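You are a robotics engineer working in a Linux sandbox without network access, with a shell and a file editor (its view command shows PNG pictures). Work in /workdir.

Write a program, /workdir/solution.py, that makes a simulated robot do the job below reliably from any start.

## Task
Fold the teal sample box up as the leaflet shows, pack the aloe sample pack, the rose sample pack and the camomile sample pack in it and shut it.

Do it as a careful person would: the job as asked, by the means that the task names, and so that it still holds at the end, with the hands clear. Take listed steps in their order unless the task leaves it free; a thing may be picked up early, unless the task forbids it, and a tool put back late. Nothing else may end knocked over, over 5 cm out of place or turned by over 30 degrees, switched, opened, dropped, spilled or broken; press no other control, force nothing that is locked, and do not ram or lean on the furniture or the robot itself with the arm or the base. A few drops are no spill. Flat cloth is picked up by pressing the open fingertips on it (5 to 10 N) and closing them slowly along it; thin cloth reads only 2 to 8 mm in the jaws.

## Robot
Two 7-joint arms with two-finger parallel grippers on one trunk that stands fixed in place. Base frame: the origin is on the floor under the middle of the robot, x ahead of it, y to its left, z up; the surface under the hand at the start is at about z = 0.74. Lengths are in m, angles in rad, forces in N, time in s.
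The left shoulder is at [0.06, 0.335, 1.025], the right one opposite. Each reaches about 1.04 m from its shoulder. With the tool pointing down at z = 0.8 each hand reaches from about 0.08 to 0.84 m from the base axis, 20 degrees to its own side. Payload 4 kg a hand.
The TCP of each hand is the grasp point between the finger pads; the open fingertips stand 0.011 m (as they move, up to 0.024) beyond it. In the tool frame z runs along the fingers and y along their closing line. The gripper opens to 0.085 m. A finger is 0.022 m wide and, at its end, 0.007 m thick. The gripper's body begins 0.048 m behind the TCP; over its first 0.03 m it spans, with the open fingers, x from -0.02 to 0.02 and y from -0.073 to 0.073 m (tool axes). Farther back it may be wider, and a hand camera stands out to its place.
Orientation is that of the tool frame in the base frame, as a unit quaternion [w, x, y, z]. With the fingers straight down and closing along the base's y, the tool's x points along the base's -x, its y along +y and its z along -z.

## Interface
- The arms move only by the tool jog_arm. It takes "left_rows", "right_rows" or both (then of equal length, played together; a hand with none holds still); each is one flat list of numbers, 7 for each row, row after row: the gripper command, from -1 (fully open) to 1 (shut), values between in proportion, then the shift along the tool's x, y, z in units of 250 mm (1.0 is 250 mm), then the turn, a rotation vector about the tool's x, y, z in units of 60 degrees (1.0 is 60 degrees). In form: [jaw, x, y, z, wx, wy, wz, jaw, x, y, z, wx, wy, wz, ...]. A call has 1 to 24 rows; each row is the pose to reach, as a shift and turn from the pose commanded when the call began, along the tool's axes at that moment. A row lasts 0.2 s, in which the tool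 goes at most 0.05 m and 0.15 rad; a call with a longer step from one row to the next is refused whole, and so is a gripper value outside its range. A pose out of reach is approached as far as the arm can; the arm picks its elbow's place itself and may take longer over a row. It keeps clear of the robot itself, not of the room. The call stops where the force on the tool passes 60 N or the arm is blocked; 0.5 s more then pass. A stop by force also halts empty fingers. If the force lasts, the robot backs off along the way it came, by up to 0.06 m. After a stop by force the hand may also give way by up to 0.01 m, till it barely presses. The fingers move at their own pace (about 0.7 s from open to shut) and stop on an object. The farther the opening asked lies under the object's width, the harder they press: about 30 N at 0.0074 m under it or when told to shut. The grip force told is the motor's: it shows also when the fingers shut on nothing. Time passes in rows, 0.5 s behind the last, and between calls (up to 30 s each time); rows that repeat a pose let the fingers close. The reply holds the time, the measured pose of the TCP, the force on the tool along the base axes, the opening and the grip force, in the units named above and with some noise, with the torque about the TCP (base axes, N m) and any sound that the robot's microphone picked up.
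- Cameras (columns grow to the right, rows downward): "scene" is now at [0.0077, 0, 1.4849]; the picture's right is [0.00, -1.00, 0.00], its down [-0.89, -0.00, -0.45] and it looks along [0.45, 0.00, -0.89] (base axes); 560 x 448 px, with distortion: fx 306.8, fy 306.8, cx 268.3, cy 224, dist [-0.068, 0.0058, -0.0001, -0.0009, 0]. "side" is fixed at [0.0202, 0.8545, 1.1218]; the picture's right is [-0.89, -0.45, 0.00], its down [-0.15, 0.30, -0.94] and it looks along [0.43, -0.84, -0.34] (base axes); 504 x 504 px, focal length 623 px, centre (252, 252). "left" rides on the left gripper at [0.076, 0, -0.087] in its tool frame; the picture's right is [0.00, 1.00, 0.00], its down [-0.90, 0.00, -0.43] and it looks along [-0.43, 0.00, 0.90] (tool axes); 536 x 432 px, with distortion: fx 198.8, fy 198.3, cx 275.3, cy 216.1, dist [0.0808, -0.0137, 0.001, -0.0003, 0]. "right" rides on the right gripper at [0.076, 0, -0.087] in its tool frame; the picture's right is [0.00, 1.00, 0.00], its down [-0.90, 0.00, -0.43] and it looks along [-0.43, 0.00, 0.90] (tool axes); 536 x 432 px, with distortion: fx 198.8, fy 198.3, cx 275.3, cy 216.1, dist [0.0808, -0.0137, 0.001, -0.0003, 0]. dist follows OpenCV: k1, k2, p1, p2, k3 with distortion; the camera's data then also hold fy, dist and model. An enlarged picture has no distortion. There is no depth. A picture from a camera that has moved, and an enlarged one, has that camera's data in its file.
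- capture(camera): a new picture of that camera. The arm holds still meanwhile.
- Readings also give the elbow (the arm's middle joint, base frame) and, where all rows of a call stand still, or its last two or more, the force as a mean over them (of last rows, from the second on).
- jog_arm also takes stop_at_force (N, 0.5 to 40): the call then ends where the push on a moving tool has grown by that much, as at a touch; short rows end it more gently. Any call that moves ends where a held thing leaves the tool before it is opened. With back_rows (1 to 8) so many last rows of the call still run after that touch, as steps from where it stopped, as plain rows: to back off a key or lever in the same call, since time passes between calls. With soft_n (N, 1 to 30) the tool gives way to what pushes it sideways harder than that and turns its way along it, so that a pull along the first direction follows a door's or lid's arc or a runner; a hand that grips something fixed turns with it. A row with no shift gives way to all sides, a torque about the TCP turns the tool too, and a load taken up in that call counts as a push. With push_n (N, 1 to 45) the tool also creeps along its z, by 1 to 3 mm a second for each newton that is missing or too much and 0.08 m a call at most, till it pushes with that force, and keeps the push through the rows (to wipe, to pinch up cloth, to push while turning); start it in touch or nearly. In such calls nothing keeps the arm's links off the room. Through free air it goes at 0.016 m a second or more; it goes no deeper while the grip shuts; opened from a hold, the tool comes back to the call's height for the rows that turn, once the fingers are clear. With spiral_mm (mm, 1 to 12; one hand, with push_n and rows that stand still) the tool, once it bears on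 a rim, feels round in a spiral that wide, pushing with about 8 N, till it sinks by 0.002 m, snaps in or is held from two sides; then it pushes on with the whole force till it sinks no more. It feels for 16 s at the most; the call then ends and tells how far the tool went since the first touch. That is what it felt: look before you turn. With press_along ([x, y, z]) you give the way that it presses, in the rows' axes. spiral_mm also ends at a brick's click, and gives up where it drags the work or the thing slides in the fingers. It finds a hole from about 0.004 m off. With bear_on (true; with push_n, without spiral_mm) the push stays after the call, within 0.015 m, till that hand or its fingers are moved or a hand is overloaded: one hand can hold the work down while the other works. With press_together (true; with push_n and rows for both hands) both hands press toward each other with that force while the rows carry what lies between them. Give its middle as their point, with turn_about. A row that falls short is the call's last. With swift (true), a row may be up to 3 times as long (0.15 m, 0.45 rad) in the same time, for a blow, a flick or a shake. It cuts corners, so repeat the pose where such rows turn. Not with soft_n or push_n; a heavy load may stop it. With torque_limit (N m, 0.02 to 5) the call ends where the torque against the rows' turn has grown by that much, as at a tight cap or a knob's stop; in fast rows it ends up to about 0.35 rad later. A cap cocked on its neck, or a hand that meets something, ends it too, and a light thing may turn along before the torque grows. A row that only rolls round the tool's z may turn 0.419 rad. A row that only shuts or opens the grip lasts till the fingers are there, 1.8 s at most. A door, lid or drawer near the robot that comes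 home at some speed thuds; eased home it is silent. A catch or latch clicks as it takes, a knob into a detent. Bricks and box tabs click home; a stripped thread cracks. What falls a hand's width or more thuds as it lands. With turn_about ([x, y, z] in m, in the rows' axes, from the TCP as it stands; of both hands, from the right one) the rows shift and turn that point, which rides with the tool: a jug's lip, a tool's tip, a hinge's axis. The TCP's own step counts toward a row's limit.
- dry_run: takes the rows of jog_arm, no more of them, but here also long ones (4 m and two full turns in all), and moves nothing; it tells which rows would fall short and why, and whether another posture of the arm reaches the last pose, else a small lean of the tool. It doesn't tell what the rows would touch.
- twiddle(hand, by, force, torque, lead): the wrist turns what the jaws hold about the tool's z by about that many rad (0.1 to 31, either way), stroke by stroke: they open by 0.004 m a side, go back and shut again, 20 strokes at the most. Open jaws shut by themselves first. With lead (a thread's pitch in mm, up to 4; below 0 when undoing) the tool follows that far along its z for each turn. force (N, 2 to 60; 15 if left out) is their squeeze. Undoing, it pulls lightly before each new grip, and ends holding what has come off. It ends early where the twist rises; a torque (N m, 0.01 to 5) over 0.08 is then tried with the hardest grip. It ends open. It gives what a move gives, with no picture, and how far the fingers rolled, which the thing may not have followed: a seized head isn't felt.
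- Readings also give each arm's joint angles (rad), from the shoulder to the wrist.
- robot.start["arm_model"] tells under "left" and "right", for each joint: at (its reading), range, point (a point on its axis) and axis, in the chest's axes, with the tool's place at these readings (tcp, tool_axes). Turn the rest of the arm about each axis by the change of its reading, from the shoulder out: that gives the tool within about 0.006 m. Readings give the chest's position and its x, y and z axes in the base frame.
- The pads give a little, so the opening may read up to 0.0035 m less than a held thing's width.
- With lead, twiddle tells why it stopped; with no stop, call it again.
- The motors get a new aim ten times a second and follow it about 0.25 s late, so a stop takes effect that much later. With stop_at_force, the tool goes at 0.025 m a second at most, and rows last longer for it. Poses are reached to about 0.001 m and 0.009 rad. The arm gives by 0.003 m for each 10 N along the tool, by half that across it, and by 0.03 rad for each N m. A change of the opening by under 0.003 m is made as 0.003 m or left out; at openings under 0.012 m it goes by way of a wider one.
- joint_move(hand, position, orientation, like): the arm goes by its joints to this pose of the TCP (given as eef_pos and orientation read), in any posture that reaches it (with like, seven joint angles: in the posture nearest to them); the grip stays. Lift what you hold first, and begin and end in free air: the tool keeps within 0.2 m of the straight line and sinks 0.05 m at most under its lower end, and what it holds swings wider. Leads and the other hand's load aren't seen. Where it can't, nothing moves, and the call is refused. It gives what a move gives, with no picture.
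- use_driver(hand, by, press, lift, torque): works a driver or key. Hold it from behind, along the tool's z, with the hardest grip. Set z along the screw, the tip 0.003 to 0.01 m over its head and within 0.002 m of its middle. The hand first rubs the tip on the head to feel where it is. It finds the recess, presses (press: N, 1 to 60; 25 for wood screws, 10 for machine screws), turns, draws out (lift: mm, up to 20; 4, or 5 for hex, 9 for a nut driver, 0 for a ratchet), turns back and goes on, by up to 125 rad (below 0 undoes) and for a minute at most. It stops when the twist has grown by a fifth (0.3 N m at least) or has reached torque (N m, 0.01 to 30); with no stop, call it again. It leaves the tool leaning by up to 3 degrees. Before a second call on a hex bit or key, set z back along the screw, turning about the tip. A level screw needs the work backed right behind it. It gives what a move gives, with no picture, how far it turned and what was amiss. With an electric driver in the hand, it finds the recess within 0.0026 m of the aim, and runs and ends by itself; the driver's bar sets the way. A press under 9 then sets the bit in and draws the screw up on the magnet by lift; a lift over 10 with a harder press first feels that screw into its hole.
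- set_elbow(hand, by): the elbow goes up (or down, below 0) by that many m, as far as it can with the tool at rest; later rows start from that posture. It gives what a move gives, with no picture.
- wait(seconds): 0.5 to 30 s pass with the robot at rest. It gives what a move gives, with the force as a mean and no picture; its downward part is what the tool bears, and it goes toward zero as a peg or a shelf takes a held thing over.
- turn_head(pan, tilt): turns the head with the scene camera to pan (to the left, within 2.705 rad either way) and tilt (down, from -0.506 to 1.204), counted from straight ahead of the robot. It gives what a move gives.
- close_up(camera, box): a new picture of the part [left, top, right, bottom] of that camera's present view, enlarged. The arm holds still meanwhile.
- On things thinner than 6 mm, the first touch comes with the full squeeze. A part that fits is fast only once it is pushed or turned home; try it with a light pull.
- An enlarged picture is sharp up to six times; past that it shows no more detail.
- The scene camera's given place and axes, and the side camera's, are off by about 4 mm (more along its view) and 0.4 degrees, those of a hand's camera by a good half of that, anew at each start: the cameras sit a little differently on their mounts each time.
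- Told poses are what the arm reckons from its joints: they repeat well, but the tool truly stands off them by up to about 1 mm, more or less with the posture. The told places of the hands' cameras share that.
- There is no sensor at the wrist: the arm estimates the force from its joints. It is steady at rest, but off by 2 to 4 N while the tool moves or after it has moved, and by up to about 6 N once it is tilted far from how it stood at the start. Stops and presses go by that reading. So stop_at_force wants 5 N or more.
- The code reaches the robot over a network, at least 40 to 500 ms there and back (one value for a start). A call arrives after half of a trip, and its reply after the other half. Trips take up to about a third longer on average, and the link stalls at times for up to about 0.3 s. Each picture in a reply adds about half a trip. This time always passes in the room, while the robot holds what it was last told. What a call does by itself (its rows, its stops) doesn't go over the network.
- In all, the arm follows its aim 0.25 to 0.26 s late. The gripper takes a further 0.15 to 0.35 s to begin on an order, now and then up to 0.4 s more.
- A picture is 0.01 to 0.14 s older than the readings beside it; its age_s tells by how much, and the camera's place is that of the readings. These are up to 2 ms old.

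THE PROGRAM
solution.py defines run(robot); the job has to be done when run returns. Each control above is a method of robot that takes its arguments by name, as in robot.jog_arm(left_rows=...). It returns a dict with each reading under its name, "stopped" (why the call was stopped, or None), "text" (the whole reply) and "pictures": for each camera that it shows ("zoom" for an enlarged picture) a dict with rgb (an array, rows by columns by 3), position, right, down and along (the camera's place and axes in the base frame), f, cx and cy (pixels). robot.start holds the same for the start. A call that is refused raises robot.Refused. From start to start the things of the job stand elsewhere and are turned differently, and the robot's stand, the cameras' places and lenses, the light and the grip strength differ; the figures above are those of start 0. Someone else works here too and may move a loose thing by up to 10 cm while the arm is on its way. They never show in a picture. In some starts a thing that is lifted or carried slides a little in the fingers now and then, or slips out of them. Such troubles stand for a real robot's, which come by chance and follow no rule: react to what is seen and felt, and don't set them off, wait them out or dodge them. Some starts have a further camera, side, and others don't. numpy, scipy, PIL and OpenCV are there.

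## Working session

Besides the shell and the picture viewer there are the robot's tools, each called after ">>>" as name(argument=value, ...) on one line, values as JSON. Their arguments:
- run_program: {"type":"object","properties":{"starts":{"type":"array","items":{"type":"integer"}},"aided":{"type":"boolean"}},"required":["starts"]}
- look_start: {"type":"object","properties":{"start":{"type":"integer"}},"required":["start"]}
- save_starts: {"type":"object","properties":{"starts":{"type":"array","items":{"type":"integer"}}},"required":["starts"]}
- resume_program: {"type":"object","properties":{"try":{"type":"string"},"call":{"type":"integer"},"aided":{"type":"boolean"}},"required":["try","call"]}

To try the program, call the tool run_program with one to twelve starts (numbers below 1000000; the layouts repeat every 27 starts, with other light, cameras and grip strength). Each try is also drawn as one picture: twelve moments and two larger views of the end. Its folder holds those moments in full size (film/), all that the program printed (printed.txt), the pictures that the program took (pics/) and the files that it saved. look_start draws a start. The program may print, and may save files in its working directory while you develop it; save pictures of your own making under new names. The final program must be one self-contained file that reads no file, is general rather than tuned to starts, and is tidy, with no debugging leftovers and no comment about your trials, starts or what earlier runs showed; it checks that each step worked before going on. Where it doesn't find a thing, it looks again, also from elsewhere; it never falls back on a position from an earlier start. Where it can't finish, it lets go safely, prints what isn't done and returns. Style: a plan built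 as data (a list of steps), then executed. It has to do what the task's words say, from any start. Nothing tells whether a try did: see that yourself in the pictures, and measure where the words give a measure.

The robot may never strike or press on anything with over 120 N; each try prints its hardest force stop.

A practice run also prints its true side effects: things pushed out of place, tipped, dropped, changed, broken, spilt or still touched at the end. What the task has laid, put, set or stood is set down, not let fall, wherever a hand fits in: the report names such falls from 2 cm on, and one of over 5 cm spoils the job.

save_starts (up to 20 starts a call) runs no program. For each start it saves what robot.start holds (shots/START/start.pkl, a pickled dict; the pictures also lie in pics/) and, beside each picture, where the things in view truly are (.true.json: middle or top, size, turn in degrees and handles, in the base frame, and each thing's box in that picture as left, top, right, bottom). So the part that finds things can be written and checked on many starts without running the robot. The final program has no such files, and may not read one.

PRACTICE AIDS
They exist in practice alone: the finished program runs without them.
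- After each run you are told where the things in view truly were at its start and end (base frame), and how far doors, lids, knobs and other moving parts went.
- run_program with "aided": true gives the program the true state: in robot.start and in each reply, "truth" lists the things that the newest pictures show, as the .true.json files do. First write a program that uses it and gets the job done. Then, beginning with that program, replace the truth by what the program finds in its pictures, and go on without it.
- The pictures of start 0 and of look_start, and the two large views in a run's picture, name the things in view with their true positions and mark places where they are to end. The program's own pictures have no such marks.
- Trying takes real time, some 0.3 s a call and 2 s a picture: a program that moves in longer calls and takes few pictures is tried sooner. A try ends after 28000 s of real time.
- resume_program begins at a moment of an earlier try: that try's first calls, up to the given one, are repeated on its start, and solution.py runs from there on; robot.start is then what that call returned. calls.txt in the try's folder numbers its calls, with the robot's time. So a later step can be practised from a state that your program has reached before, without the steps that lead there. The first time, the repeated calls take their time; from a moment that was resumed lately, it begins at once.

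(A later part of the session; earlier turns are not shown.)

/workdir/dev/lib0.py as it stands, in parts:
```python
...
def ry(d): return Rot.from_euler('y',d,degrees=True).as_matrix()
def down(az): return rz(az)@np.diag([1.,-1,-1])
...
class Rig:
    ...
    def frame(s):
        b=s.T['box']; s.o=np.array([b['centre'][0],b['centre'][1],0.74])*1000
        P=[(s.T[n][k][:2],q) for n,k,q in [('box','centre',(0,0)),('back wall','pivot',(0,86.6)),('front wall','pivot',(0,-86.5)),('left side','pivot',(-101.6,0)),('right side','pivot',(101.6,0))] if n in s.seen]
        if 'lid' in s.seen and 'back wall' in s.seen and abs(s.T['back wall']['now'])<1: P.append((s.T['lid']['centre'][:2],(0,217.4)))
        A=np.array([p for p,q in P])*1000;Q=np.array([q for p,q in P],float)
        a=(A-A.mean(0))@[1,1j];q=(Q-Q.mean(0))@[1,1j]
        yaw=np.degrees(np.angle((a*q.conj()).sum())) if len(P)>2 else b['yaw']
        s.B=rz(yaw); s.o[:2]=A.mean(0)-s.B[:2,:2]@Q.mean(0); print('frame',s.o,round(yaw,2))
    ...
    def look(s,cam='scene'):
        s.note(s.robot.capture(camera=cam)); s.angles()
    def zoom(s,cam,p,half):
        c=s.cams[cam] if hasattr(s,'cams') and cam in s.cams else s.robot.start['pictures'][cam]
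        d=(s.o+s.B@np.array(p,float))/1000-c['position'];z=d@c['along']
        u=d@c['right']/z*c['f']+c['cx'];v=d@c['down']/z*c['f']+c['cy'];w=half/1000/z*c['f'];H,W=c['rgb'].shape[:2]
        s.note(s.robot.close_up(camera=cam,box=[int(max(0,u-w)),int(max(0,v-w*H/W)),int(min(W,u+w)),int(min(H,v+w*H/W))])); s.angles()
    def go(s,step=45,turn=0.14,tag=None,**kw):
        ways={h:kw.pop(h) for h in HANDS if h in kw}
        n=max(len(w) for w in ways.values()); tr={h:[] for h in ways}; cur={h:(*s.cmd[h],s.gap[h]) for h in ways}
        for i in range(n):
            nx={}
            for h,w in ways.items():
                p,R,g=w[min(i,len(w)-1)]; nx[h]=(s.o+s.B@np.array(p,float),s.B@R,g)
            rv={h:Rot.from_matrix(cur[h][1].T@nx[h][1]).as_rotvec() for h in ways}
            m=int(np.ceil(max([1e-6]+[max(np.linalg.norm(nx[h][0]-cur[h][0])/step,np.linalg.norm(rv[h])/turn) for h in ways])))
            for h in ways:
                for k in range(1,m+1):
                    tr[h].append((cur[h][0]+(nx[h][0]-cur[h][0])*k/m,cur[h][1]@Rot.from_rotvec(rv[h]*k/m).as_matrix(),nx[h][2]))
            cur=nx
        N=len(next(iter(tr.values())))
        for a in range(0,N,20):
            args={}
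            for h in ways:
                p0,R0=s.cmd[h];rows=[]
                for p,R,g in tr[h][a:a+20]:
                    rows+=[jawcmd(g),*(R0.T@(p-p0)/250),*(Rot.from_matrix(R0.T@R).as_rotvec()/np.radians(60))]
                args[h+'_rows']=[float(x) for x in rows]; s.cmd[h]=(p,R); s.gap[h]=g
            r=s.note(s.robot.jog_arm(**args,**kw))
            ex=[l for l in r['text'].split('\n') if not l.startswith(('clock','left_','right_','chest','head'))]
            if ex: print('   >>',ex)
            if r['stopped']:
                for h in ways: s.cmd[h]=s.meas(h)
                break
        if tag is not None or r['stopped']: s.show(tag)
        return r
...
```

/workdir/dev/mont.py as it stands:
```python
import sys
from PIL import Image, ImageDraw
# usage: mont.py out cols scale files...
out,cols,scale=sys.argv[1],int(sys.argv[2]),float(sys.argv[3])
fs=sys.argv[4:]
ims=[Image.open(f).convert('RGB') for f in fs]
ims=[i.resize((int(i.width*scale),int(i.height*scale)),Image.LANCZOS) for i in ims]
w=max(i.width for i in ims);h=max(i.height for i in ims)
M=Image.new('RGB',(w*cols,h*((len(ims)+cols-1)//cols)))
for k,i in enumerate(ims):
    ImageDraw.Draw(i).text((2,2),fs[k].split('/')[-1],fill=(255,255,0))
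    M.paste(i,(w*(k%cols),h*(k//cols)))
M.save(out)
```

>>> run_program(starts=[26], aided=true)

```text
start 26: the program ran to its end; ended at 47 s after 31 calls; force stops 0; side effects: sample box is still touched; picture: runs/004_start26/film.png
truly, at the start (base frame, m): teal sample box middle [0.484, 0.105, 0.741], turned 2.0 degrees; aloe sample pack middle [0.409, -0.161, 0.752], turned -88.0 degrees; teal sample box inside top [0.484, 0.107, 0.743], turned 2.0 degrees; rose sample pack middle [0.492, -0.164, 0.752], turned -82.0 degrees; camomile sample pack middle [0.632, -0.136, 0.752], turned -95.0 degrees; teal sample box inner wall middle [0.488, -0.061, 0.741], turned to -0.0 degrees (shut 90.0, open 0.0); teal sample box wall top middle [0.488, -0.034, 0.741], turned to -0.0 degrees (shut 90.0, open 0.0); teal sample box back wall middle [0.481, 0.216, 0.741], turned to -0.0 degrees (shut 90.0, open 0.0); teal sample box right back ear middle [0.606, 0.219, 0.741], turned to 0.0 degrees (shut 90.0, open 0.0); teal sample box front wall middle [0.487, -0.006, 0.741], turned to -0.0 degrees (shut 90.0, open 0.0); teal sample box right side middle [0.61, 0.109, 0.741], turned to 0.0 degrees (shut 90.0, open 0.0); teal sample box lid middle [0.478, 0.322, 0.741], turned to 0.0 degrees (shut 90.0, open 0.0); teal sample box right front ear middle [0.613, -0.004, 0.741], turned to -0.0 degrees (shut 90.0, open 0.0); teal sample box left back ear middle [0.355, 0.212, 0.741], turned to 0.0 degrees (shut 90.0, open 0.0); teal sample box right lid wing middle [0.593, 0.329, 0.741], turned to 0.0 degrees (shut 90.0, open 0.0); teal sample box left side middle [0.358, 0.102, 0.741], turned to 0.0 degrees (shut 90.0, open 0.0)
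truly, at the end (base frame, m): teal sample box middle [0.484, 0.105, 0.741], turned 2.0 degrees; aloe sample pack middle [0.409, -0.161, 0.752], turned -88.0 degrees; teal sample box inside top [0.484, 0.106, 0.743], turned 2.0 degrees; rose sample pack middle [0.492, -0.164, 0.752], turned -82.0 degrees; camomile sample pack middle [0.632, -0.136, 0.752], turned -95.0 degrees; teal sample box left side middle [0.358, 0.101, 0.742], turned to 0.0 degrees (shut 90.0, open 0.0); teal sample box back wall middle [0.482, 0.216, 0.741], turned to 0.0 degrees (shut 90.0, open 0.0); teal sample box right side middle [0.611, 0.108, 0.741], turned to 0.0 degrees (shut 90.0, open 0.0); teal sample box left front ear middle [0.361, -0.011, 0.742], turned to 0.0 degrees (shut 90.0, open 0.0); teal sample box right back ear middle [0.607, 0.219, 0.741], turned to 0.0 degrees (shut 90.0, open 0.0); teal sample box front wall middle [0.487, -0.007, 0.742], turned to -0.0 degrees (shut 90.0, open 0.0); teal sample box left back ear middle [0.356, 0.212, 0.742], turned to 0.0 degrees (shut 90.0, open 0.0); teal sample box right front ear middle [0.613, -0.004, 0.742], turned to -0.0 degrees (shut 90.0, open 0.0); teal sample box lid middle [0.479, 0.322, 0.741], turned to -0.0 degrees (shut 90.0, open 0.0); teal sample box wall top middle [0.488, -0.034, 0.742], turned to -0.0 degrees (shut 90.0, open 0.0); teal sample box right lid wing middle [0.595, 0.328, 0.741], turned to 0.0 degrees (shut 90.0, open 0.0)
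truly, parts that move: teal sample box inner wall turns from 90 (shut) to 0 (open) degrees: -0 at the start, -0 to -0 on the way, -0 at the end; teal sample box wall top turns from 90 (shut) to 0 (open) degrees: -0 at the start, -0 to -0 on the way, -0 at the end; teal sample box back wall turns from 90 (shut) to 0 (open) degrees: -0 at the start, -0 to -0 on the way, 0 at the end; teal sample box right back ear turns from 90 (shut) to 0 (open) degrees: 0 at the start, 0 to 0 on the way, 0 at the end; teal sample box front wall turns from 90 (shut) to 0 (open) degrees: -0 at the start, -0 to -0 on the way, -0 at the end; teal sample box right side turns from 90 (shut) to 0 (open) degrees: 0 at the start, 0 to 0 on the way, 0 at the end; teal sample box lid turns from 90 (shut) to 0 (open) degrees: 0 at the start, 0 to 0 on the way, -0 at the end; teal sample box right front ear turns from 90 (shut) to 0 (open) degrees: -0 at the start, -0 to -0 on the way, -0 at the end
g0.0 
   >> ["right joints allow a turn about the tool's z of: [6.283, -0.175]"]
-160 t 14.8 | l [40.5 39.7 26.8] F[-3.   0.6 13.2] g0.0 | r [-160.4  -29.7   24.2] F[0.6 0.7 0.4] g0.0 
   >> ["right joints allow a turn about the tool's z of: [6.283, -0.175]"]
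-159 t 16.0 | l [40.6 39.7 26.8] F[-3.   0.7 13.1] g0.0 | r [-159.1  -29.5   24.4] F[0.  0.  0.3] g0.0 
   >> ["right joints allow a turn about the tool's z of: [6.283, -0.175]"]
-158 t 17.3 | l [40.6 39.7 26.8] F[-3.   0.7 13.2] g0.0 | r [-158.1  -29.7   24.5] F[-1.   0.   0.2] g0.0 
   >> ["right joints allow a turn about the tool's z of: [6.283, -0.175]"]
-157 t 18.5 | l [40.6 39.6 26.8] F[-2.9  0.6 13.1] g0.0 | r [-157.5  -29.6   24.6] F[-0.3 -0.2  0.3] g0.0 
   >> ["right joints allow a turn about the tool's z of: [6.283, -0.175]"]
-156 t 19.7 | l [40.7 39.6 26.8] F[-2.8  0.5 13.1] g0.0 | r [-156.1  -29.6   25.3] F[-1.1 -0.4  2. ] g0.0 
   >> ["right joints allow a turn about the tool's z of: [6.283, -0.175]"]
a5 t 20.9 | l [40.7 39.6 26.8] F[-2.7  0.5 13.1] g0.0 | r [-156.   -29.9   27.9] F[-1.   0.2  0.7] g0.0 
    {} [([0.484, 0.105, 0.741], 2.0, 0)]
   >> ["right joints allow a turn about the tool's z of: [6.283, -0.175]"]
a10 t 22.7 | l [40.8 39.6 26.8] F[-2.6  0.5 12.9] g0.0 | r [-155.1  -29.9   33. ] F[-1.1  0.   0.7] g0.0 
    {} [([0.484, 0.105, 0.741], 2.0, 0)]
   >> ["right joints allow a turn about the tool's z of: [6.283, -0.175]"]
a20 t 24.7 | l [40.8 39.6 26.9] F[-2.6  0.5 13. ] g0.0 | r [-152.9  -30.    40.7] F[-0.3 -1.3 -0.8] g0.0 
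    {} [([0.484, 0.105, 0.741], 2.0, 0)]
   >> ["right joints allow a turn about the tool's z of: [6.283, -0.175]"]
a35 t 26.9 | l [40.7 39.8 26.7] F[-2.5  0.3 13. ] g0.0 | r [-146.8  -30.    51.9] F[ 0.4 -1.  -0.1] g0.0 
    {} [([0.484, 0.105, 0.741], 2.0, 0)]
   >> ["right joints allow a turn about the tool's z of: [6.283, -0.175]"]
a50 t 29.1 | l [40.7 39.8 26.7] F[-2.4  0.3 13. ] g0.0 | r [-137.9  -30.3   60. ] F[-0.6 -0.3  0. ] g0.0 
    {} [([0.484, 0.105, 0.741], 2.0, 0)]
   >> ["right joints allow a turn about the tool's z of: [6.283, -0.175]"]
90 t 31.9 | l [40.8 39.8 26.7] F[-2.3  0.3 12.9] g0.0 | r [-108.8  -30.5   60. ] F[0.1 0.6 0.4] g0.0 
    {} [([0.484, 0.105, 0.741], 2.0, 0)]
   >> ["right joints allow a turn about the tool's z of: [6.283, -0.349]"]
rel t 34.6 | l [40.8 39.7 26.7] F[-2.1  0.3 12.6] g0.0 | r [-169.8  -30.1   60.3] F[-0.2 -0.1  0.9] g0.0 
    {} [([0.484, 0.105, 0.741], 2.0, 0)]
    {} [([0.484, 0.105, 0.741], 2.0, 0)]
```

```bash
cd /workdir; grep -v '>>' runs/004_start26/printed.txt | head -32 | cut -c1-200; python3 dev/mont.py pics/m.png 2 1.3 $(ls runs/004_start26/pics/*zoom.png | head -4)
```

```text
frame [483.7 105.1 740. ] 1.57
over t 3.1 | l [ 60.2 120.2 199.7] F[ 0.8 -1.2  0.8] g0.0 | r [-165.3  -99.8  199.7] F[-0.1 -0.8 -0.7] g0.0 
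clock: 3.1
left_eef_pos: [0.5405, 0.2269, 0.9397]
left_orientation: [-0.001, -0.011, 1.0, 0.0]
left_ft_force: [0.8, -1.2, 0.8]
left_wrist_torque: [0.25, 0.16, -0.04]
left_finger_gap: 0.0
left_grip_force: 33.3
left_joint angles: [-0.262, 0.665, -0.812, 1.489, 0.499, 1.204, 2.498]
left_elbow: [0.3049, 0.403, 1.359]
right_eef_pos: [0.3212, 0.0008, 0.9397]
right_orientation: [-0.001, 0.719, -0.695, 0.0]
right_ft_force: [-0.1, -0.8, -0.7]
right_wrist_torque: [0.08, 0.08, -0.09]
right_finger_gap: 0.0
right_grip_force: 33.8
right_joint angles: [0.115, 0.888, -1.487, 1.726, 0.902, 1.41, 2.99]
right_elbow: [0.382, -0.304, 1.2949]
left joints allow a turn about the tool's z of: [1.047, -6.283]
right joints allow a turn about the tool's z of: [6.283, -0.349]
chest position: [0.0001, -0.0, 1.0247]
chest axes: [[1.0, 0.0, 0.0], [0.0, 1.0, 0.0], [0.0, 0.0, 1.0]]
head pan, tilt: [0.017, 0.995] dict_keys([])
low t 5.1 | l [39.7 39.6 34.5] F[ 1.  -0.2  0.5] g0.0 | r [-165.6  -30.1   34.4] F[ 0.2 -0.8 -0.1] g0.0 
29 t 6.4 | l [40.2 40.  29.2] F[0.3 0.2 1.5] g0.0 | r [-165.   -30.    29.2] F[-0.8 -0.4  1. ] g0.0 
27 t 7.7 | l [40.3 39.8 27.1] F[-0.4 -1.   2. ] g0.0 | r [-164.8  -29.8   26.8] F[-0.3 -0.8  0.8] g0.0 
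25 t 8.9 | l [40.4 39.8 27. ] F[-1.2 -0.6  5.5] g0.0 | r [-164.9  -30.    24.8] F[-0.  -0.5  0.6] g0.0 
23 t 10.1 | l [40.4 39.8 26.9] F[-2.2  0.1  9.4] g0.0 | r [-164.8  -29.7   23.8] F[ 0.4 -0.1  3.2] g0.0 
21 t 11.3 | l [40.4 39.8 26.8] F[-3.3  0.7 13.3] g0.0 | r [-164.8  -29.7   23.8] F[ 0.3 -1.5  7.5] g0.0 
    {} [([0.484, 0.105, 0.741], 2.0, 0)]
    {} [([0.484, 0.105, 0.741], 2.0, 0)]
```

View /workdir/pics/m.png

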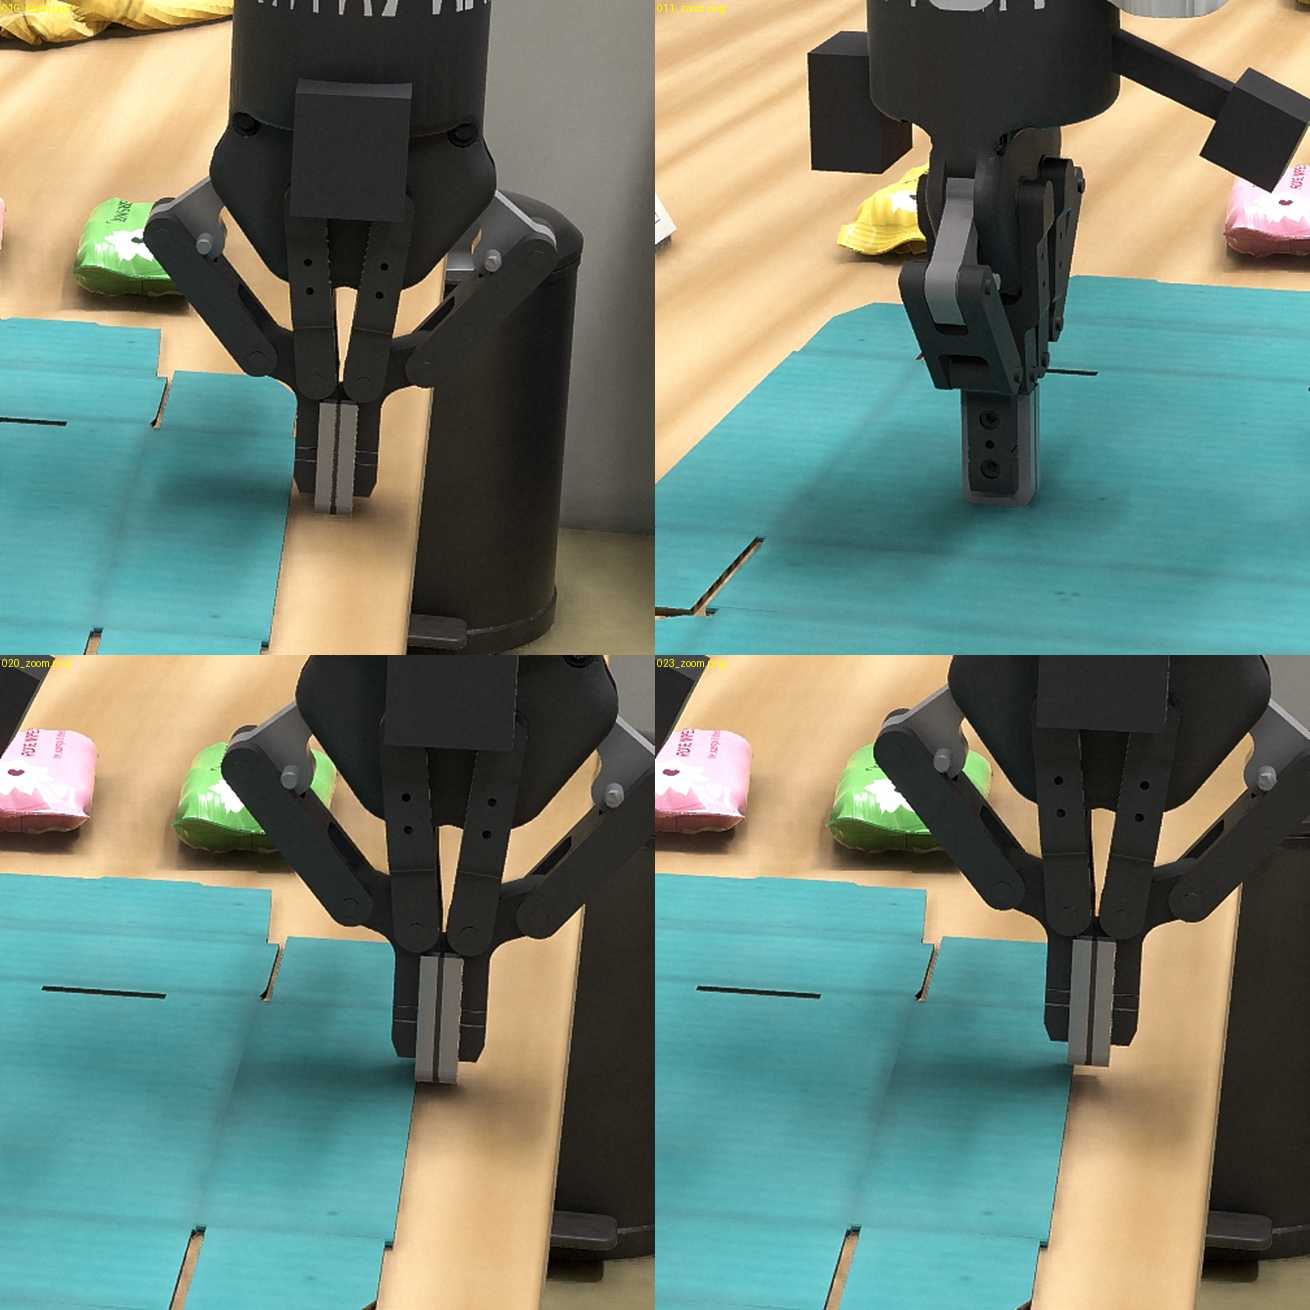

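```bash
cd /workdir; cat > dev/e1.py <<'E'
def tipz(gap):
    y=gap/2+6.6+0.9-13.2
    return np.sqrt(57.5**2-y*y)-np.sqrt(57.5**2-5.7**2)+23.8
def run(robot):
    g=Rig(robot); g.frame()
    RL=down(-180)
    g.go(left=[((60,120,200),RL,0)],right=[((-125,-100,200),down(-90),85)])
    g.go(left=[((50,50,35),RL,0)]); g.go(left=[((50,50,13),RL,0)],step=5,tag='hold')
    for tilt in (5,15):
        RR=ry(-tilt)@down(-90)
        # tool y = -X ; outer finger at +y
        off=RR@np.array([0,42.5,tipz(85)])
        def W(x,z): return (np.array([x,-40,z])-off,RR,85)
        z0=7*np.sin(np.radians(tilt))
        for d in (1,2.5,4):
            g.go(right=[W(-156,30),W(-156,5)],step=20)
            g.go(right=[W(-156,z0-0.5)]*2,step=3,tag=f'--- tilt {tilt} d {d} down {W(-156,z0-0.5)[0]}')
            g.go(right=[W(-150.5+d,z0-0.5)]*2,step=2,tag='push')
            if d==2.5: g.zoom('side',(-150,-40,10),40)
            g.go(right=[W(-150.5+d+0.7,8)]*2,step=2,tag='lift')
            g.zoom('side',(-130,-40,20),70)
            g.go(right=[W(-156,8)],step=5)
E
cat dev/lib0.py dev/e1.py > solution.py; sed -i "s/('clock','left_','right_'/('clock','left','right'/" dev/lib0.py; cat dev/lib0.py dev/e1.py > solution.py
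```

```text
(no output)
```

>>> run_program(starts=[26], aided=true)

```text
start 26: the program ran to its end; ended at 63 s after 41 calls; force stops 0; side effects: sample box is still touched; picture: runs/005_start26/film.png
truly, at the start (base frame, m): teal sample box middle [0.484, 0.105, 0.741], turned 2.0 degrees; aloe sample pack middle [0.409, -0.161, 0.752], turned -88.0 degrees; teal sample box inside top [0.484, 0.107, 0.743], turned 2.0 degrees; rose sample pack middle [0.492, -0.164, 0.752], turned -82.0 degrees; camomile sample pack middle [0.632, -0.136, 0.752], turned -95.0 degrees; teal sample box inner wall middle [0.488, -0.061, 0.741], turned to -0.0 degrees (shut 90.0, open 0.0); teal sample box wall top middle [0.488, -0.034, 0.741], turned to -0.0 degrees (shut 90.0, open 0.0); teal sample box back wall middle [0.481, 0.216, 0.741], turned to -0.0 degrees (shut 90.0, open 0.0); teal sample box right back ear middle [0.606, 0.219, 0.741], turned to 0.0 degrees (shut 90.0, open 0.0); teal sample box front wall middle [0.487, -0.006, 0.741], turned to -0.0 degrees (shut 90.0, open 0.0); teal sample box right side middle [0.61, 0.109, 0.741], turned to 0.0 degrees (shut 90.0, open 0.0); teal sample box lid middle [0.478, 0.322, 0.741], turned to 0.0 degrees (shut 90.0, open 0.0); teal sample box right front ear middle [0.613, -0.004, 0.741], turned to -0.0 degrees (shut 90.0, open 0.0); teal sample box left back ear middle [0.355, 0.212, 0.741], turned to 0.0 degrees (shut 90.0, open 0.0); teal sample box right lid wing middle [0.593, 0.329, 0.741], turned to 0.0 degrees (shut 90.0, open 0.0); teal sample box left side middle [0.358, 0.102, 0.741], turned to 0.0 degrees (shut 90.0, open 0.0)
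truly, at the end (base frame, m): teal sample box middle [0.486, 0.104, 0.741], turned 2.0 degrees; aloe sample pack middle [0.409, -0.161, 0.752], turned -88.0 degrees; teal sample box inside top [0.486, 0.106, 0.743], turned 2.0 degrees; rose sample pack middle [0.492, -0.164, 0.752], turned -82.0 degrees; camomile sample pack middle [0.632, -0.136, 0.752], turned -95.0 degrees; teal sample box left side middle [0.36, 0.1, 0.742], turned to 0.9 degrees (shut 90.0, open 0.0); teal sample box left front ear middle [0.364, -0.012, 0.742], turned to -0.0 degrees (shut 90.0, open 0.0); teal sample box back wall middle [0.483, 0.215, 0.741], turned to 0.0 degrees (shut 90.0, open 0.0); teal sample box right side middle [0.612, 0.108, 0.742], turned to 0.0 degrees (shut 90.0, open 0.0); teal sample box right back ear middle [0.609, 0.219, 0.742], turned to 0.0 degrees (shut 90.0, open 0.0); teal sample box front wall middle [0.49, -0.007, 0.742], turned to -0.0 degrees (shut 90.0, open 0.0); teal sample box left back ear middle [0.357, 0.211, 0.742], turned to 0.0 degrees (shut 90.0, open 0.0); teal sample box wall top middle [0.491, -0.035, 0.742], turned to -0.0 degrees (shut 90.0, open 0.0); teal sample box lid middle [0.48, 0.321, 0.742], turned to -0.0 degrees (shut 90.0, open 0.0); teal sample box inner wall middle [0.491, -0.062, 0.742], turned to -0.0 degrees (shut 90.0, open 0.0); teal sample box right front ear middle [0.616, -0.004, 0.742], turned to -0.0 degrees (shut 90.0, open 0.0)
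truly, parts that move: teal sample box inner wall turns from 90 (shut) to 0 (open) degrees: -0 at the start, -0 to -0 on the way, -0 at the end; teal sample box wall top turns from 90 (shut) to 0 (open) degrees: -0 at the start, -0 to -0 on the way, -0 at the end; teal sample box back wall turns from 90 (shut) to 0 (open) degrees: -0 at the start, -0 to -0 on the way, 0 at the end; teal sample box right back ear turns from 90 (shut) to 0 (open) degrees: 0 at the start, 0 to 0 on the way, 0 at the end; teal sample box front wall turns from 90 (shut) to 0 (open) degrees: -0 at the start, -0 to -0 on the way, -0 at the end; teal sample box right side turns from 90 (shut) to 0 (open) degrees: 0 at the start, 0 to 0 on the way, 0 at the end; teal sample box lid turns from 90 (shut) to 0 (open) degrees: 0 at the start, 0 to 0 on the way, -0 at the end; teal sample box right front ear turns from 90 (shut) to 0 (open) degrees: -0 at the start, -0 to -0 on the way, -0 at the end
 g0.0 | r [-114.5  -39.8   15.1] F[-1.3  0.1  1. ] g85.2 
push t 13.8 | l [51.4 49.7 26.8] F[-4.1  1.7 26. ] g0.0 | r [-108.7  -40.    15.1] F[-2.2 -0.7  2.1] g85.2 
lift t 15.7 | l [51.5 49.6 26.8] F[-4.   1.8 26.1] g0.0 | r [-107.4  -40.2   22.8] F[-0.2 -0.5 -0.1] g85.2 
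    {'left side': 1} [([0.484, 0.105, 0.741], 2.0, 0)]
--- tilt 5 d 2.5 down [-114.6  -40.    14.5] t 21.2 | l [51.9 49.7 26.8] F[-3.6  1.6 25.7] g0.0 | r [-114.   -39.3   14.9] F[-0.4 -0.3  2.4] g85.2 
push t 23.1 | l [52.  49.6 26.8] F[-3.2  1.4 25.5] g0.0 | r [-108.1  -39.7   14.5] F[-4.2 -0.4  2.1] g85.2 
    {'left side': 1} [([0.485, 0.105, 0.741], 2.0, 0)]
lift t 25.5 | l [52.2 49.5 26.7] F[-2.5  1.1 25.4] g0.0 | r [-107.1  -40.3   20.1] F[-3.8 -2.  -2.1] g85.2 
    {'left side': 6} [([0.485, 0.105, 0.741], 2.0, 0)]
--- tilt 5 d 4 down [-114.6  -40.    14.5] t 30.3 | l [52.4 49.4 26.7] F[-2.5  1.5 25.4] g0.0 | r [-114.3  -40.    15.2] F[ 0.1 -0.7  1.5] g85.2 
push t 32.3 | l [52.5 49.4 26.7] F[-2.1  1.5 25.1] g0.0 | r [-106.8  -39.9   14.6] F[-5.7 -1.3  3.8] g85.2 
lift t 34.2 | l [53.1 49.3 26.8] F[-1.7  1.1 24.9] g0.0 | r [-106.1  -40.4   20.4] F[-5.8 -1.9 -2.1] g85.2 
    {'left side': 7} [([0.486, 0.104, 0.741], 2.0, 0)]
--- tilt 15 d 1 down [-117.7  -40.    22.7] t 39.1 | l [53.3 49.2 26.8] F[-1.5  1.1 24.9] g0.0 | r [-117.5  -40.2   22.8] F[-0.1 -0.5  1. ] g85.2 
push t 41.0 | l [53.3 49.2 26.8] F[-1.3  1.2 24.9] g0.0 | r [-110.7  -40.2   22.6] F[-0.7 -0.5  0.1] g85.2 
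lift t 42.8 | l [53.3 49.2 26.8] F[-1.3  1.2 24.8] g0.0 | r [-109.6  -40.2   29.4] F[-1.2  0.6  0.1] g85.2 
    {} [([0.486, 0.104, 0.741], 2.0, 0)]
--- tilt 15 d 2.5 down [-117.7  -40.    22.7] t 47.6 | l [53.4 49.2 26.8] F[-1.2  1.1 24.7] g0.0 | r [-116.9  -40.1   23. ] F[-1.2 -0.1  0.8] g85.2 
push t 49.6 | l [53.4 49.2 26.8] F[-1.2  1.1 24.7] g0.0 | r [-109.1  -40.    22.7] F[-0.8 -1.4  0.6] g85.2 
    {} [([0.486, 0.104, 0.741], 2.0, 0)]
lift t 52.0 | l [53.4 49.2 26.8] F[-1.1  1.  24.7] g0.0 | r [-108.   -39.5   29.4] F[-0.8 -0.8 -0.1] g85.2 
    {'left side': 1} [([0.486, 0.104, 0.741], 2.0, 0)]
--- tilt 15 d 4 down [-117.7  -40.    22.7] t 56.9 | l [53.5 49.1 26.8] F[-1.   0.9 24.7] g0.0 | r [-116.7  -39.8   22.7] F[0.1 0.2 0.5] g85.2 
push t 58.9 | l [53.5 49.1 26.8] F[-1.   1.  24.5] g0.0 | r [-109.2  -39.7   22.6] F[-2.5 -0.2  1.1] g85.2 
lift t 60.8 | l [53.6 49.  26.8] F[-0.9  0.9 24.6] g0.0 | r [-107.1  -40.2   29.2] F[-1.8 -0.3  0.7] g85.2 
    {'left side': 1} [([0.486, 0.104, 0.741], 2.0, 0)]
```

```bash
cd /workdir; cat >> dev/lib0.py <<'E'
def tipz(gap):
    y=gap/2+6.6+0.9-13.2
    return np.sqrt(57.5**2-y*y)-np.sqrt(57.5**2-5.7**2)+23.8
def sind(a): return np.sin(np.radians(a))
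def cosd(a): return np.cos(np.radians(a))
E
cat > dev/e1.py <<'E'
def run(robot):
    g=Rig(robot); g.frame()
    RL=down(-180)
    g.go(left=[((60,120,200),RL,0)],right=[((-125,-100,200),down(-90),85)])
    g.go(left=[((70,60,35),RL,0)]); g.go(left=[((70,60,13),RL,0)],step=5)
    tilt=4
    RR=ry(-tilt)@down(-90)
    off=RR@np.array([0,42.5,tipz(85)])
    def W(x,z): return (np.array([x,-50,z])-off,RR,85)
    g.go(right=[W(-156,30),W(-156,5)],step=20)
    g.go(right=[W(-156,0),W(-156,0),W(-146.5,0),W(-146.5,0)],step=3)
    for A in (20,45):
        g.go(right=[W(-101.6-49*cosd(a)+4,49*sind(a)-1) for a in np.linspace(A-20,A,6)],step=4,tag=A); g.look()
    g.go(right=[W(-103,30)],step=6,tag=90); g.look()
    g.go(right=[W(-150,30)],step=10); g.look(); robot.wait(seconds=10); g.look()
    g.go(right=[W(-103,30)],step=6,tag=90); robot.wait(seconds=20); g.look()
    g.go(right=[W(-150,30)],step=10); g.look()
    for A in (120,150):
        x,z=-101.6-33*cosd(A)-1.5,1.5+33*sind(A)+1
        g.go(right=[W(-103,35),W(x,z)],step=6,tag=A); g.look()
        g.go(right=[W(-103,55),W(-150,55)],step=10); g.look()
        g.go(right=[W(-150,35)],step=10)
    g.go(right=[W(-103,35),W(-75,20),W(-65,6)],step=6,tag=180); g.zoom('side',(-100,0,20),150)
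    g.go(right=[W(-103,55),W(-150,55)],step=10); g.look();robot.wait(seconds=30); g.zoom('side',(-100,0,20),150)
E
cat dev/lib0.py dev/e1.py > solution.py
```

```text
(no output)
```

>>> run_program(starts=[26], aided=true)

```text
start 26: the program ran to its end; ended at 116 s after 36 calls; force stops 0; side effects: sample box is still touched; picture: runs/006_start26/film.png
truly, at the start (base frame, m): teal sample box middle [0.484, 0.105, 0.741], turned 2.0 degrees; aloe sample pack middle [0.409, -0.161, 0.752], turned -88.0 degrees; teal sample box inside top [0.484, 0.107, 0.743], turned 2.0 degrees; rose sample pack middle [0.492, -0.164, 0.752], turned -82.0 degrees; camomile sample pack middle [0.632, -0.136, 0.752], turned -95.0 degrees; teal sample box inner wall middle [0.488, -0.061, 0.741], turned to -0.0 degrees (shut 90.0, open 0.0); teal sample box wall top middle [0.488, -0.034, 0.741], turned to -0.0 degrees (shut 90.0, open 0.0); teal sample box back wall middle [0.481, 0.216, 0.741], turned to -0.0 degrees (shut 90.0, open 0.0); teal sample box right back ear middle [0.606, 0.219, 0.741], turned to 0.0 degrees (shut 90.0, open 0.0); teal sample box front wall middle [0.487, -0.006, 0.741], turned to -0.0 degrees (shut 90.0, open 0.0); teal sample box right side middle [0.61, 0.109, 0.741], turned to 0.0 degrees (shut 90.0, open 0.0); teal sample box lid middle [0.478, 0.322, 0.741], turned to 0.0 degrees (shut 90.0, open 0.0); teal sample box right front ear middle [0.613, -0.004, 0.741], turned to -0.0 degrees (shut 90.0, open 0.0); teal sample box left back ear middle [0.355, 0.212, 0.741], turned to 0.0 degrees (shut 90.0, open 0.0); teal sample box right lid wing middle [0.593, 0.329, 0.741], turned to 0.0 degrees (shut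 90.0, open 0.0); teal sample box left side middle [0.358, 0.102, 0.741], turned to 0.0 degrees (shut 90.0, open 0.0)
truly, at the end (base frame, m): teal sample box middle [0.487, 0.104, 0.741], turned 1.0 degrees; aloe sample pack middle [0.409, -0.161, 0.752], turned -88.0 degrees; teal sample box inside top [0.487, 0.105, 0.743], turned 1.0 degrees; rose sample pack middle [0.492, -0.164, 0.752], turned -82.0 degrees; camomile sample pack middle [0.632, -0.136, 0.752], turned -95.0 degrees; teal sample box right back ear middle [0.61, 0.217, 0.742], turned to 0.0 degrees (shut 90.0, open 0.0); teal sample box left side middle [0.36, 0.1, 0.742], turned to 0.7 degrees (shut 90.0, open 0.0); teal sample box right side middle [0.613, 0.107, 0.742], turned to 0.0 degrees (shut 90.0, open 0.0); teal sample box back wall middle [0.484, 0.215, 0.741], turned to 0.0 degrees (shut 90.0, open 0.0); teal sample box left front ear middle [0.363, -0.012, 0.742], turned to -0.0 degrees (shut 90.0, open 0.0); teal sample box front wall middle [0.489, -0.008, 0.742], turned to -0.0 degrees (shut 90.0, open 0.0); teal sample box wall top middle [0.49, -0.035, 0.742], turned to -0.0 degrees (shut 90.0, open 0.0); teal sample box right lid wing middle [0.597, 0.327, 0.741], turned to 0.0 degrees (shut 90.0, open 0.0); teal sample box lid middle [0.481, 0.321, 0.742], turned to -0.0 degrees (shut 90.0, open 0.0); teal sample box left back ear middle [0.358, 0.211, 0.742], turned to 0.0 degrees (shut 90.0, open 0.0); teal sample box inner wall middle [0.491, -0.063, 0.742], turned to -0.0 degrees (shut 90.0, open 0.0)
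truly, parts that move: teal sample box inner wall turns from 90 (shut) to 0 (open) degrees: -0 at the start, -0 to -0 on the way, -0 at the end; teal sample box wall top turns from 90 (shut) to 0 (open) degrees: -0 at the start, -0 to -0 on the way, -0 at the end; teal sample box back wall turns from 90 (shut) to 0 (open) degrees: -0 at the start, -0 to -0 on the way, 0 at the end; teal sample box right back ear turns from 90 (shut) to 0 (open) degrees: 0 at the start, 0 to 0 on the way, 0 at the end; teal sample box front wall turns from 90 (shut) to 0 (open) degrees: -0 at the start, -0 to -0 on the way, -0 at the end; teal sample box right side turns from 90 (shut) to 0 (open) degrees: 0 at the start, 0 to 0 on the way, 0 at the end; teal sample box lid turns from 90 (shut) to 0 (open) degrees: 0 at the start, 0 to 0 on the way, -0 at the end; teal sample box right front ear turns from 90 (shut) to 0 (open) degrees: -0 at the start, -0 to -0 on the way, -0 at the end
frame [483.7 105.1 740. ] 1.57
20 t 14.3 | l [71.7 59.6 26.8] F[-4.5  1.7 27. ] g0.0 | r [-102.3  -50.3   29.6] F[-0.8 -0.2  0.9] g85.2 
    {'left side': 1} [([0.485, 0.104, 0.741], 2.0, 0)]
45 t 17.1 | l [71.9 59.4 26.7] F[-4.3  1.8 27. ] g0.0 | r [-90.8 -49.7  48. ] F[-1.2 -0.4  0.9] g85.2 
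    {'left side': 1} [([0.485, 0.104, 0.741], 2.0, 0)]
90 t 19.4 | l [72.  59.2 26.7] F[-3.9  1.6 26.7] g0.0 | r [-60.9 -50.4  43.6] F[ 1.  -0.5  0.1] g85.2 
    {'left side': 1} [([0.485, 0.104, 0.741], 2.0, 0)]
    {'left side': 1} [([0.485, 0.104, 0.741], 2.0, 0)]
    {'left side': 1} [([0.486, 0.104, 0.741], 2.0, 0)]
90 t 36.0 | l [72.5 58.7 26.8] F[-2.8  1.2 26.3] g0.0 | r [-61.8 -50.5  43.6] F[-0.6 -0.1  0. ] g85.2 
    {'left side': 1} [([0.486, 0.104, 0.741], 2.0, 0)]
    {'left side': 1} [([0.486, 0.104, 0.741], 2.0, 0)]
120 t 62.6 | l [73.2 58.7 26.9] F[-1.9  0.7 25.7] g0.0 | r [-45.3 -50.1  45.1] F[-0.7 -0.4  0.6] g85.2 
    {'left side': 1} [([0.486, 0.104, 0.741], 1.0, 0)]
    {'left side': 1} [([0.486, 0.104, 0.741], 1.0, 0)]
150 t 70.9 | l [73.3 58.6 26.9] F[-1.8  0.6 25.7] g0.0 | r [-32.9 -50.   32.6] F[-1.1  0.3 -0.2] g85.2 
    {'left side': 1} [([0.486, 0.104, 0.741], 1.0, 0)]
    {'left side': 1} [([0.486, 0.104, 0.741], 1.0, 0)]
180 t 80.4 | l [73.4 58.6 26.9] F[-1.6  0.5 25.7] g0.0 | r [-23.7 -50.   19.8] F[ 0.2 -0.5  0.7] g85.2 
    {'left side': 1} [([0.486, 0.104, 0.741], 1.0, 0)]
    {'left side': 1} [([0.486, 0.104, 0.741], 1.0, 0)]
    {'left side': 1} [([0.487, 0.104, 0.741], 1.0, 0)]
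```

```bash
cd /workdir; ls runs/005_start26/pics/*zoom.png; python3 dev/mont.py pics/m.png 2 1.2 $(ls runs/005_start26/pics/*zoom.png | sed -n '2p;4p;6p;8p')
```

```text
runs/005_start26/pics/011_zoom.png
runs/005_start26/pics/017_zoom.png
runs/005_start26/pics/019_zoom.png
runs/005_start26/pics/027_zoom.png
runs/005_start26/pics/035_zoom.png
runs/005_start26/pics/041_zoom.png
runs/005_start26/pics/043_zoom.png
runs/005_start26/pics/051_zoom.png
```

View /workdir/pics/m.png

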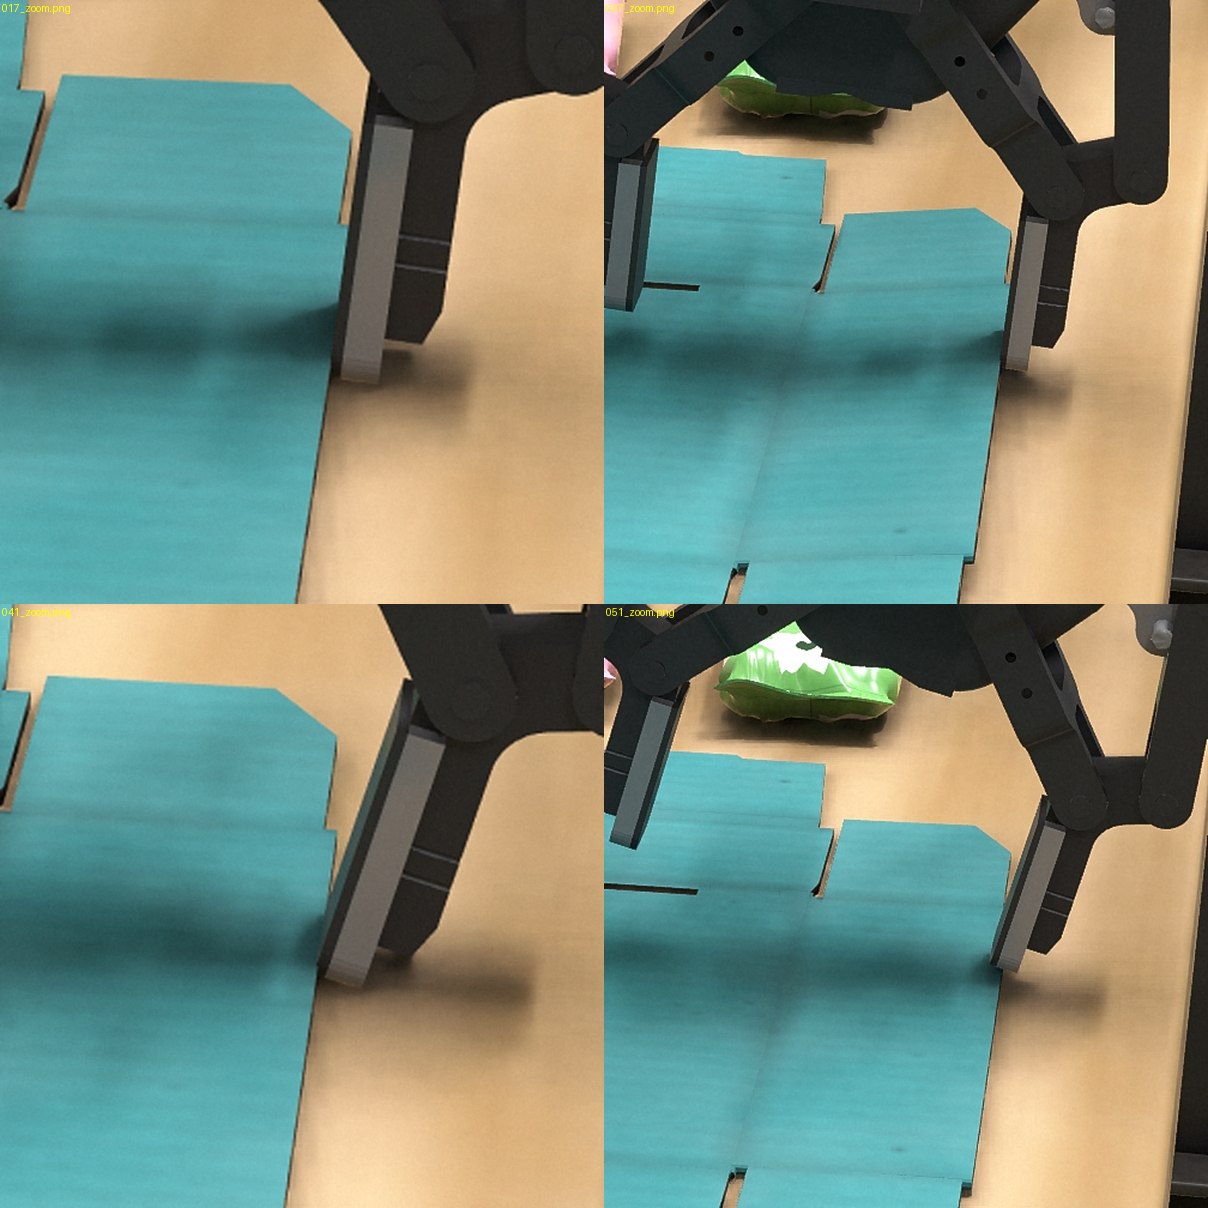

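```bash
cd /workdir; cat > dev/e1.py <<'E'
def run(robot):
    g=Rig(robot); g.frame()
    RL=down(-90)
    g.go(left=[((75,0,200),RL,0)],right=[((-125,-50,200),down(-90),85)])
    g.go(left=[((90,0,35),RL,0)]); g.go(left=[((90,0,10),RL,0)],step=5)
    tilt=2.5
    RR=ry(-tilt)@down(-90)
    off=RR@np.array([0,42.5,tipz(85)])
    def W(x,z): return (np.array([x,0,z])-off,RR,85)
    g.go(right=[W(-156,30),W(-156,5)],step=20)
    d=7
    g.go(right=[W(-156,-.5),W(-156,-.5),W(-150.5+d,-.5),W(-150.5+d,-.5)],step=3,tag='push')
    for a in (3,6,10,15,20,30,45):
        g.go(right=[W(-101.6-49*cosd(a)+d,49*sind(a)-.5)],step=4,tag=a); g.look()
    g.go(right=[W(-120,35)],step=6)
    g.go(left=[((90,0,60),RL,0)]);RL=down(-180)
    g.go(left=[((90,30,40),RL,0)]); g.go(left=[((90,30,13),RL,0)],step=5)
    g.go(right=[W(-103,30)],step=6,tag=90); g.look()
    g.go(right=[W(-150,25)],step=10); g.look(); robot.wait(seconds=10); g.look()
    g.go(right=[W(-103,25)],step=6,tag=90); robot.wait(seconds=20); g.look()
    g.go(right=[W(-150,25)],step=10); g.look()
    for A in (120,150):
        x,z=-101.6-33*cosd(A)-1.5,1.5+33*sind(A)+1
        g.go(right=[W(-103,30),W(x,z)],step=6,tag=A); g.look()
        g.go(right=[W(-103,55),W(-150,55)],step=10); g.look()
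        g.go(right=[W(-150,30)],step=10)
    g.go(right=[W(-103,35),W(-75,20),W(-65,6)],step=6,tag=180); g.zoom('side',(-100,0,20),150)
    g.go(right=[W(-103,55),W(-150,55)],step=10); g.look();robot.wait(seconds=30); g.zoom('side',(-100,0,20),150)
E
cat dev/lib0.py dev/e1.py > solution.py
```

```text
(no output)
```

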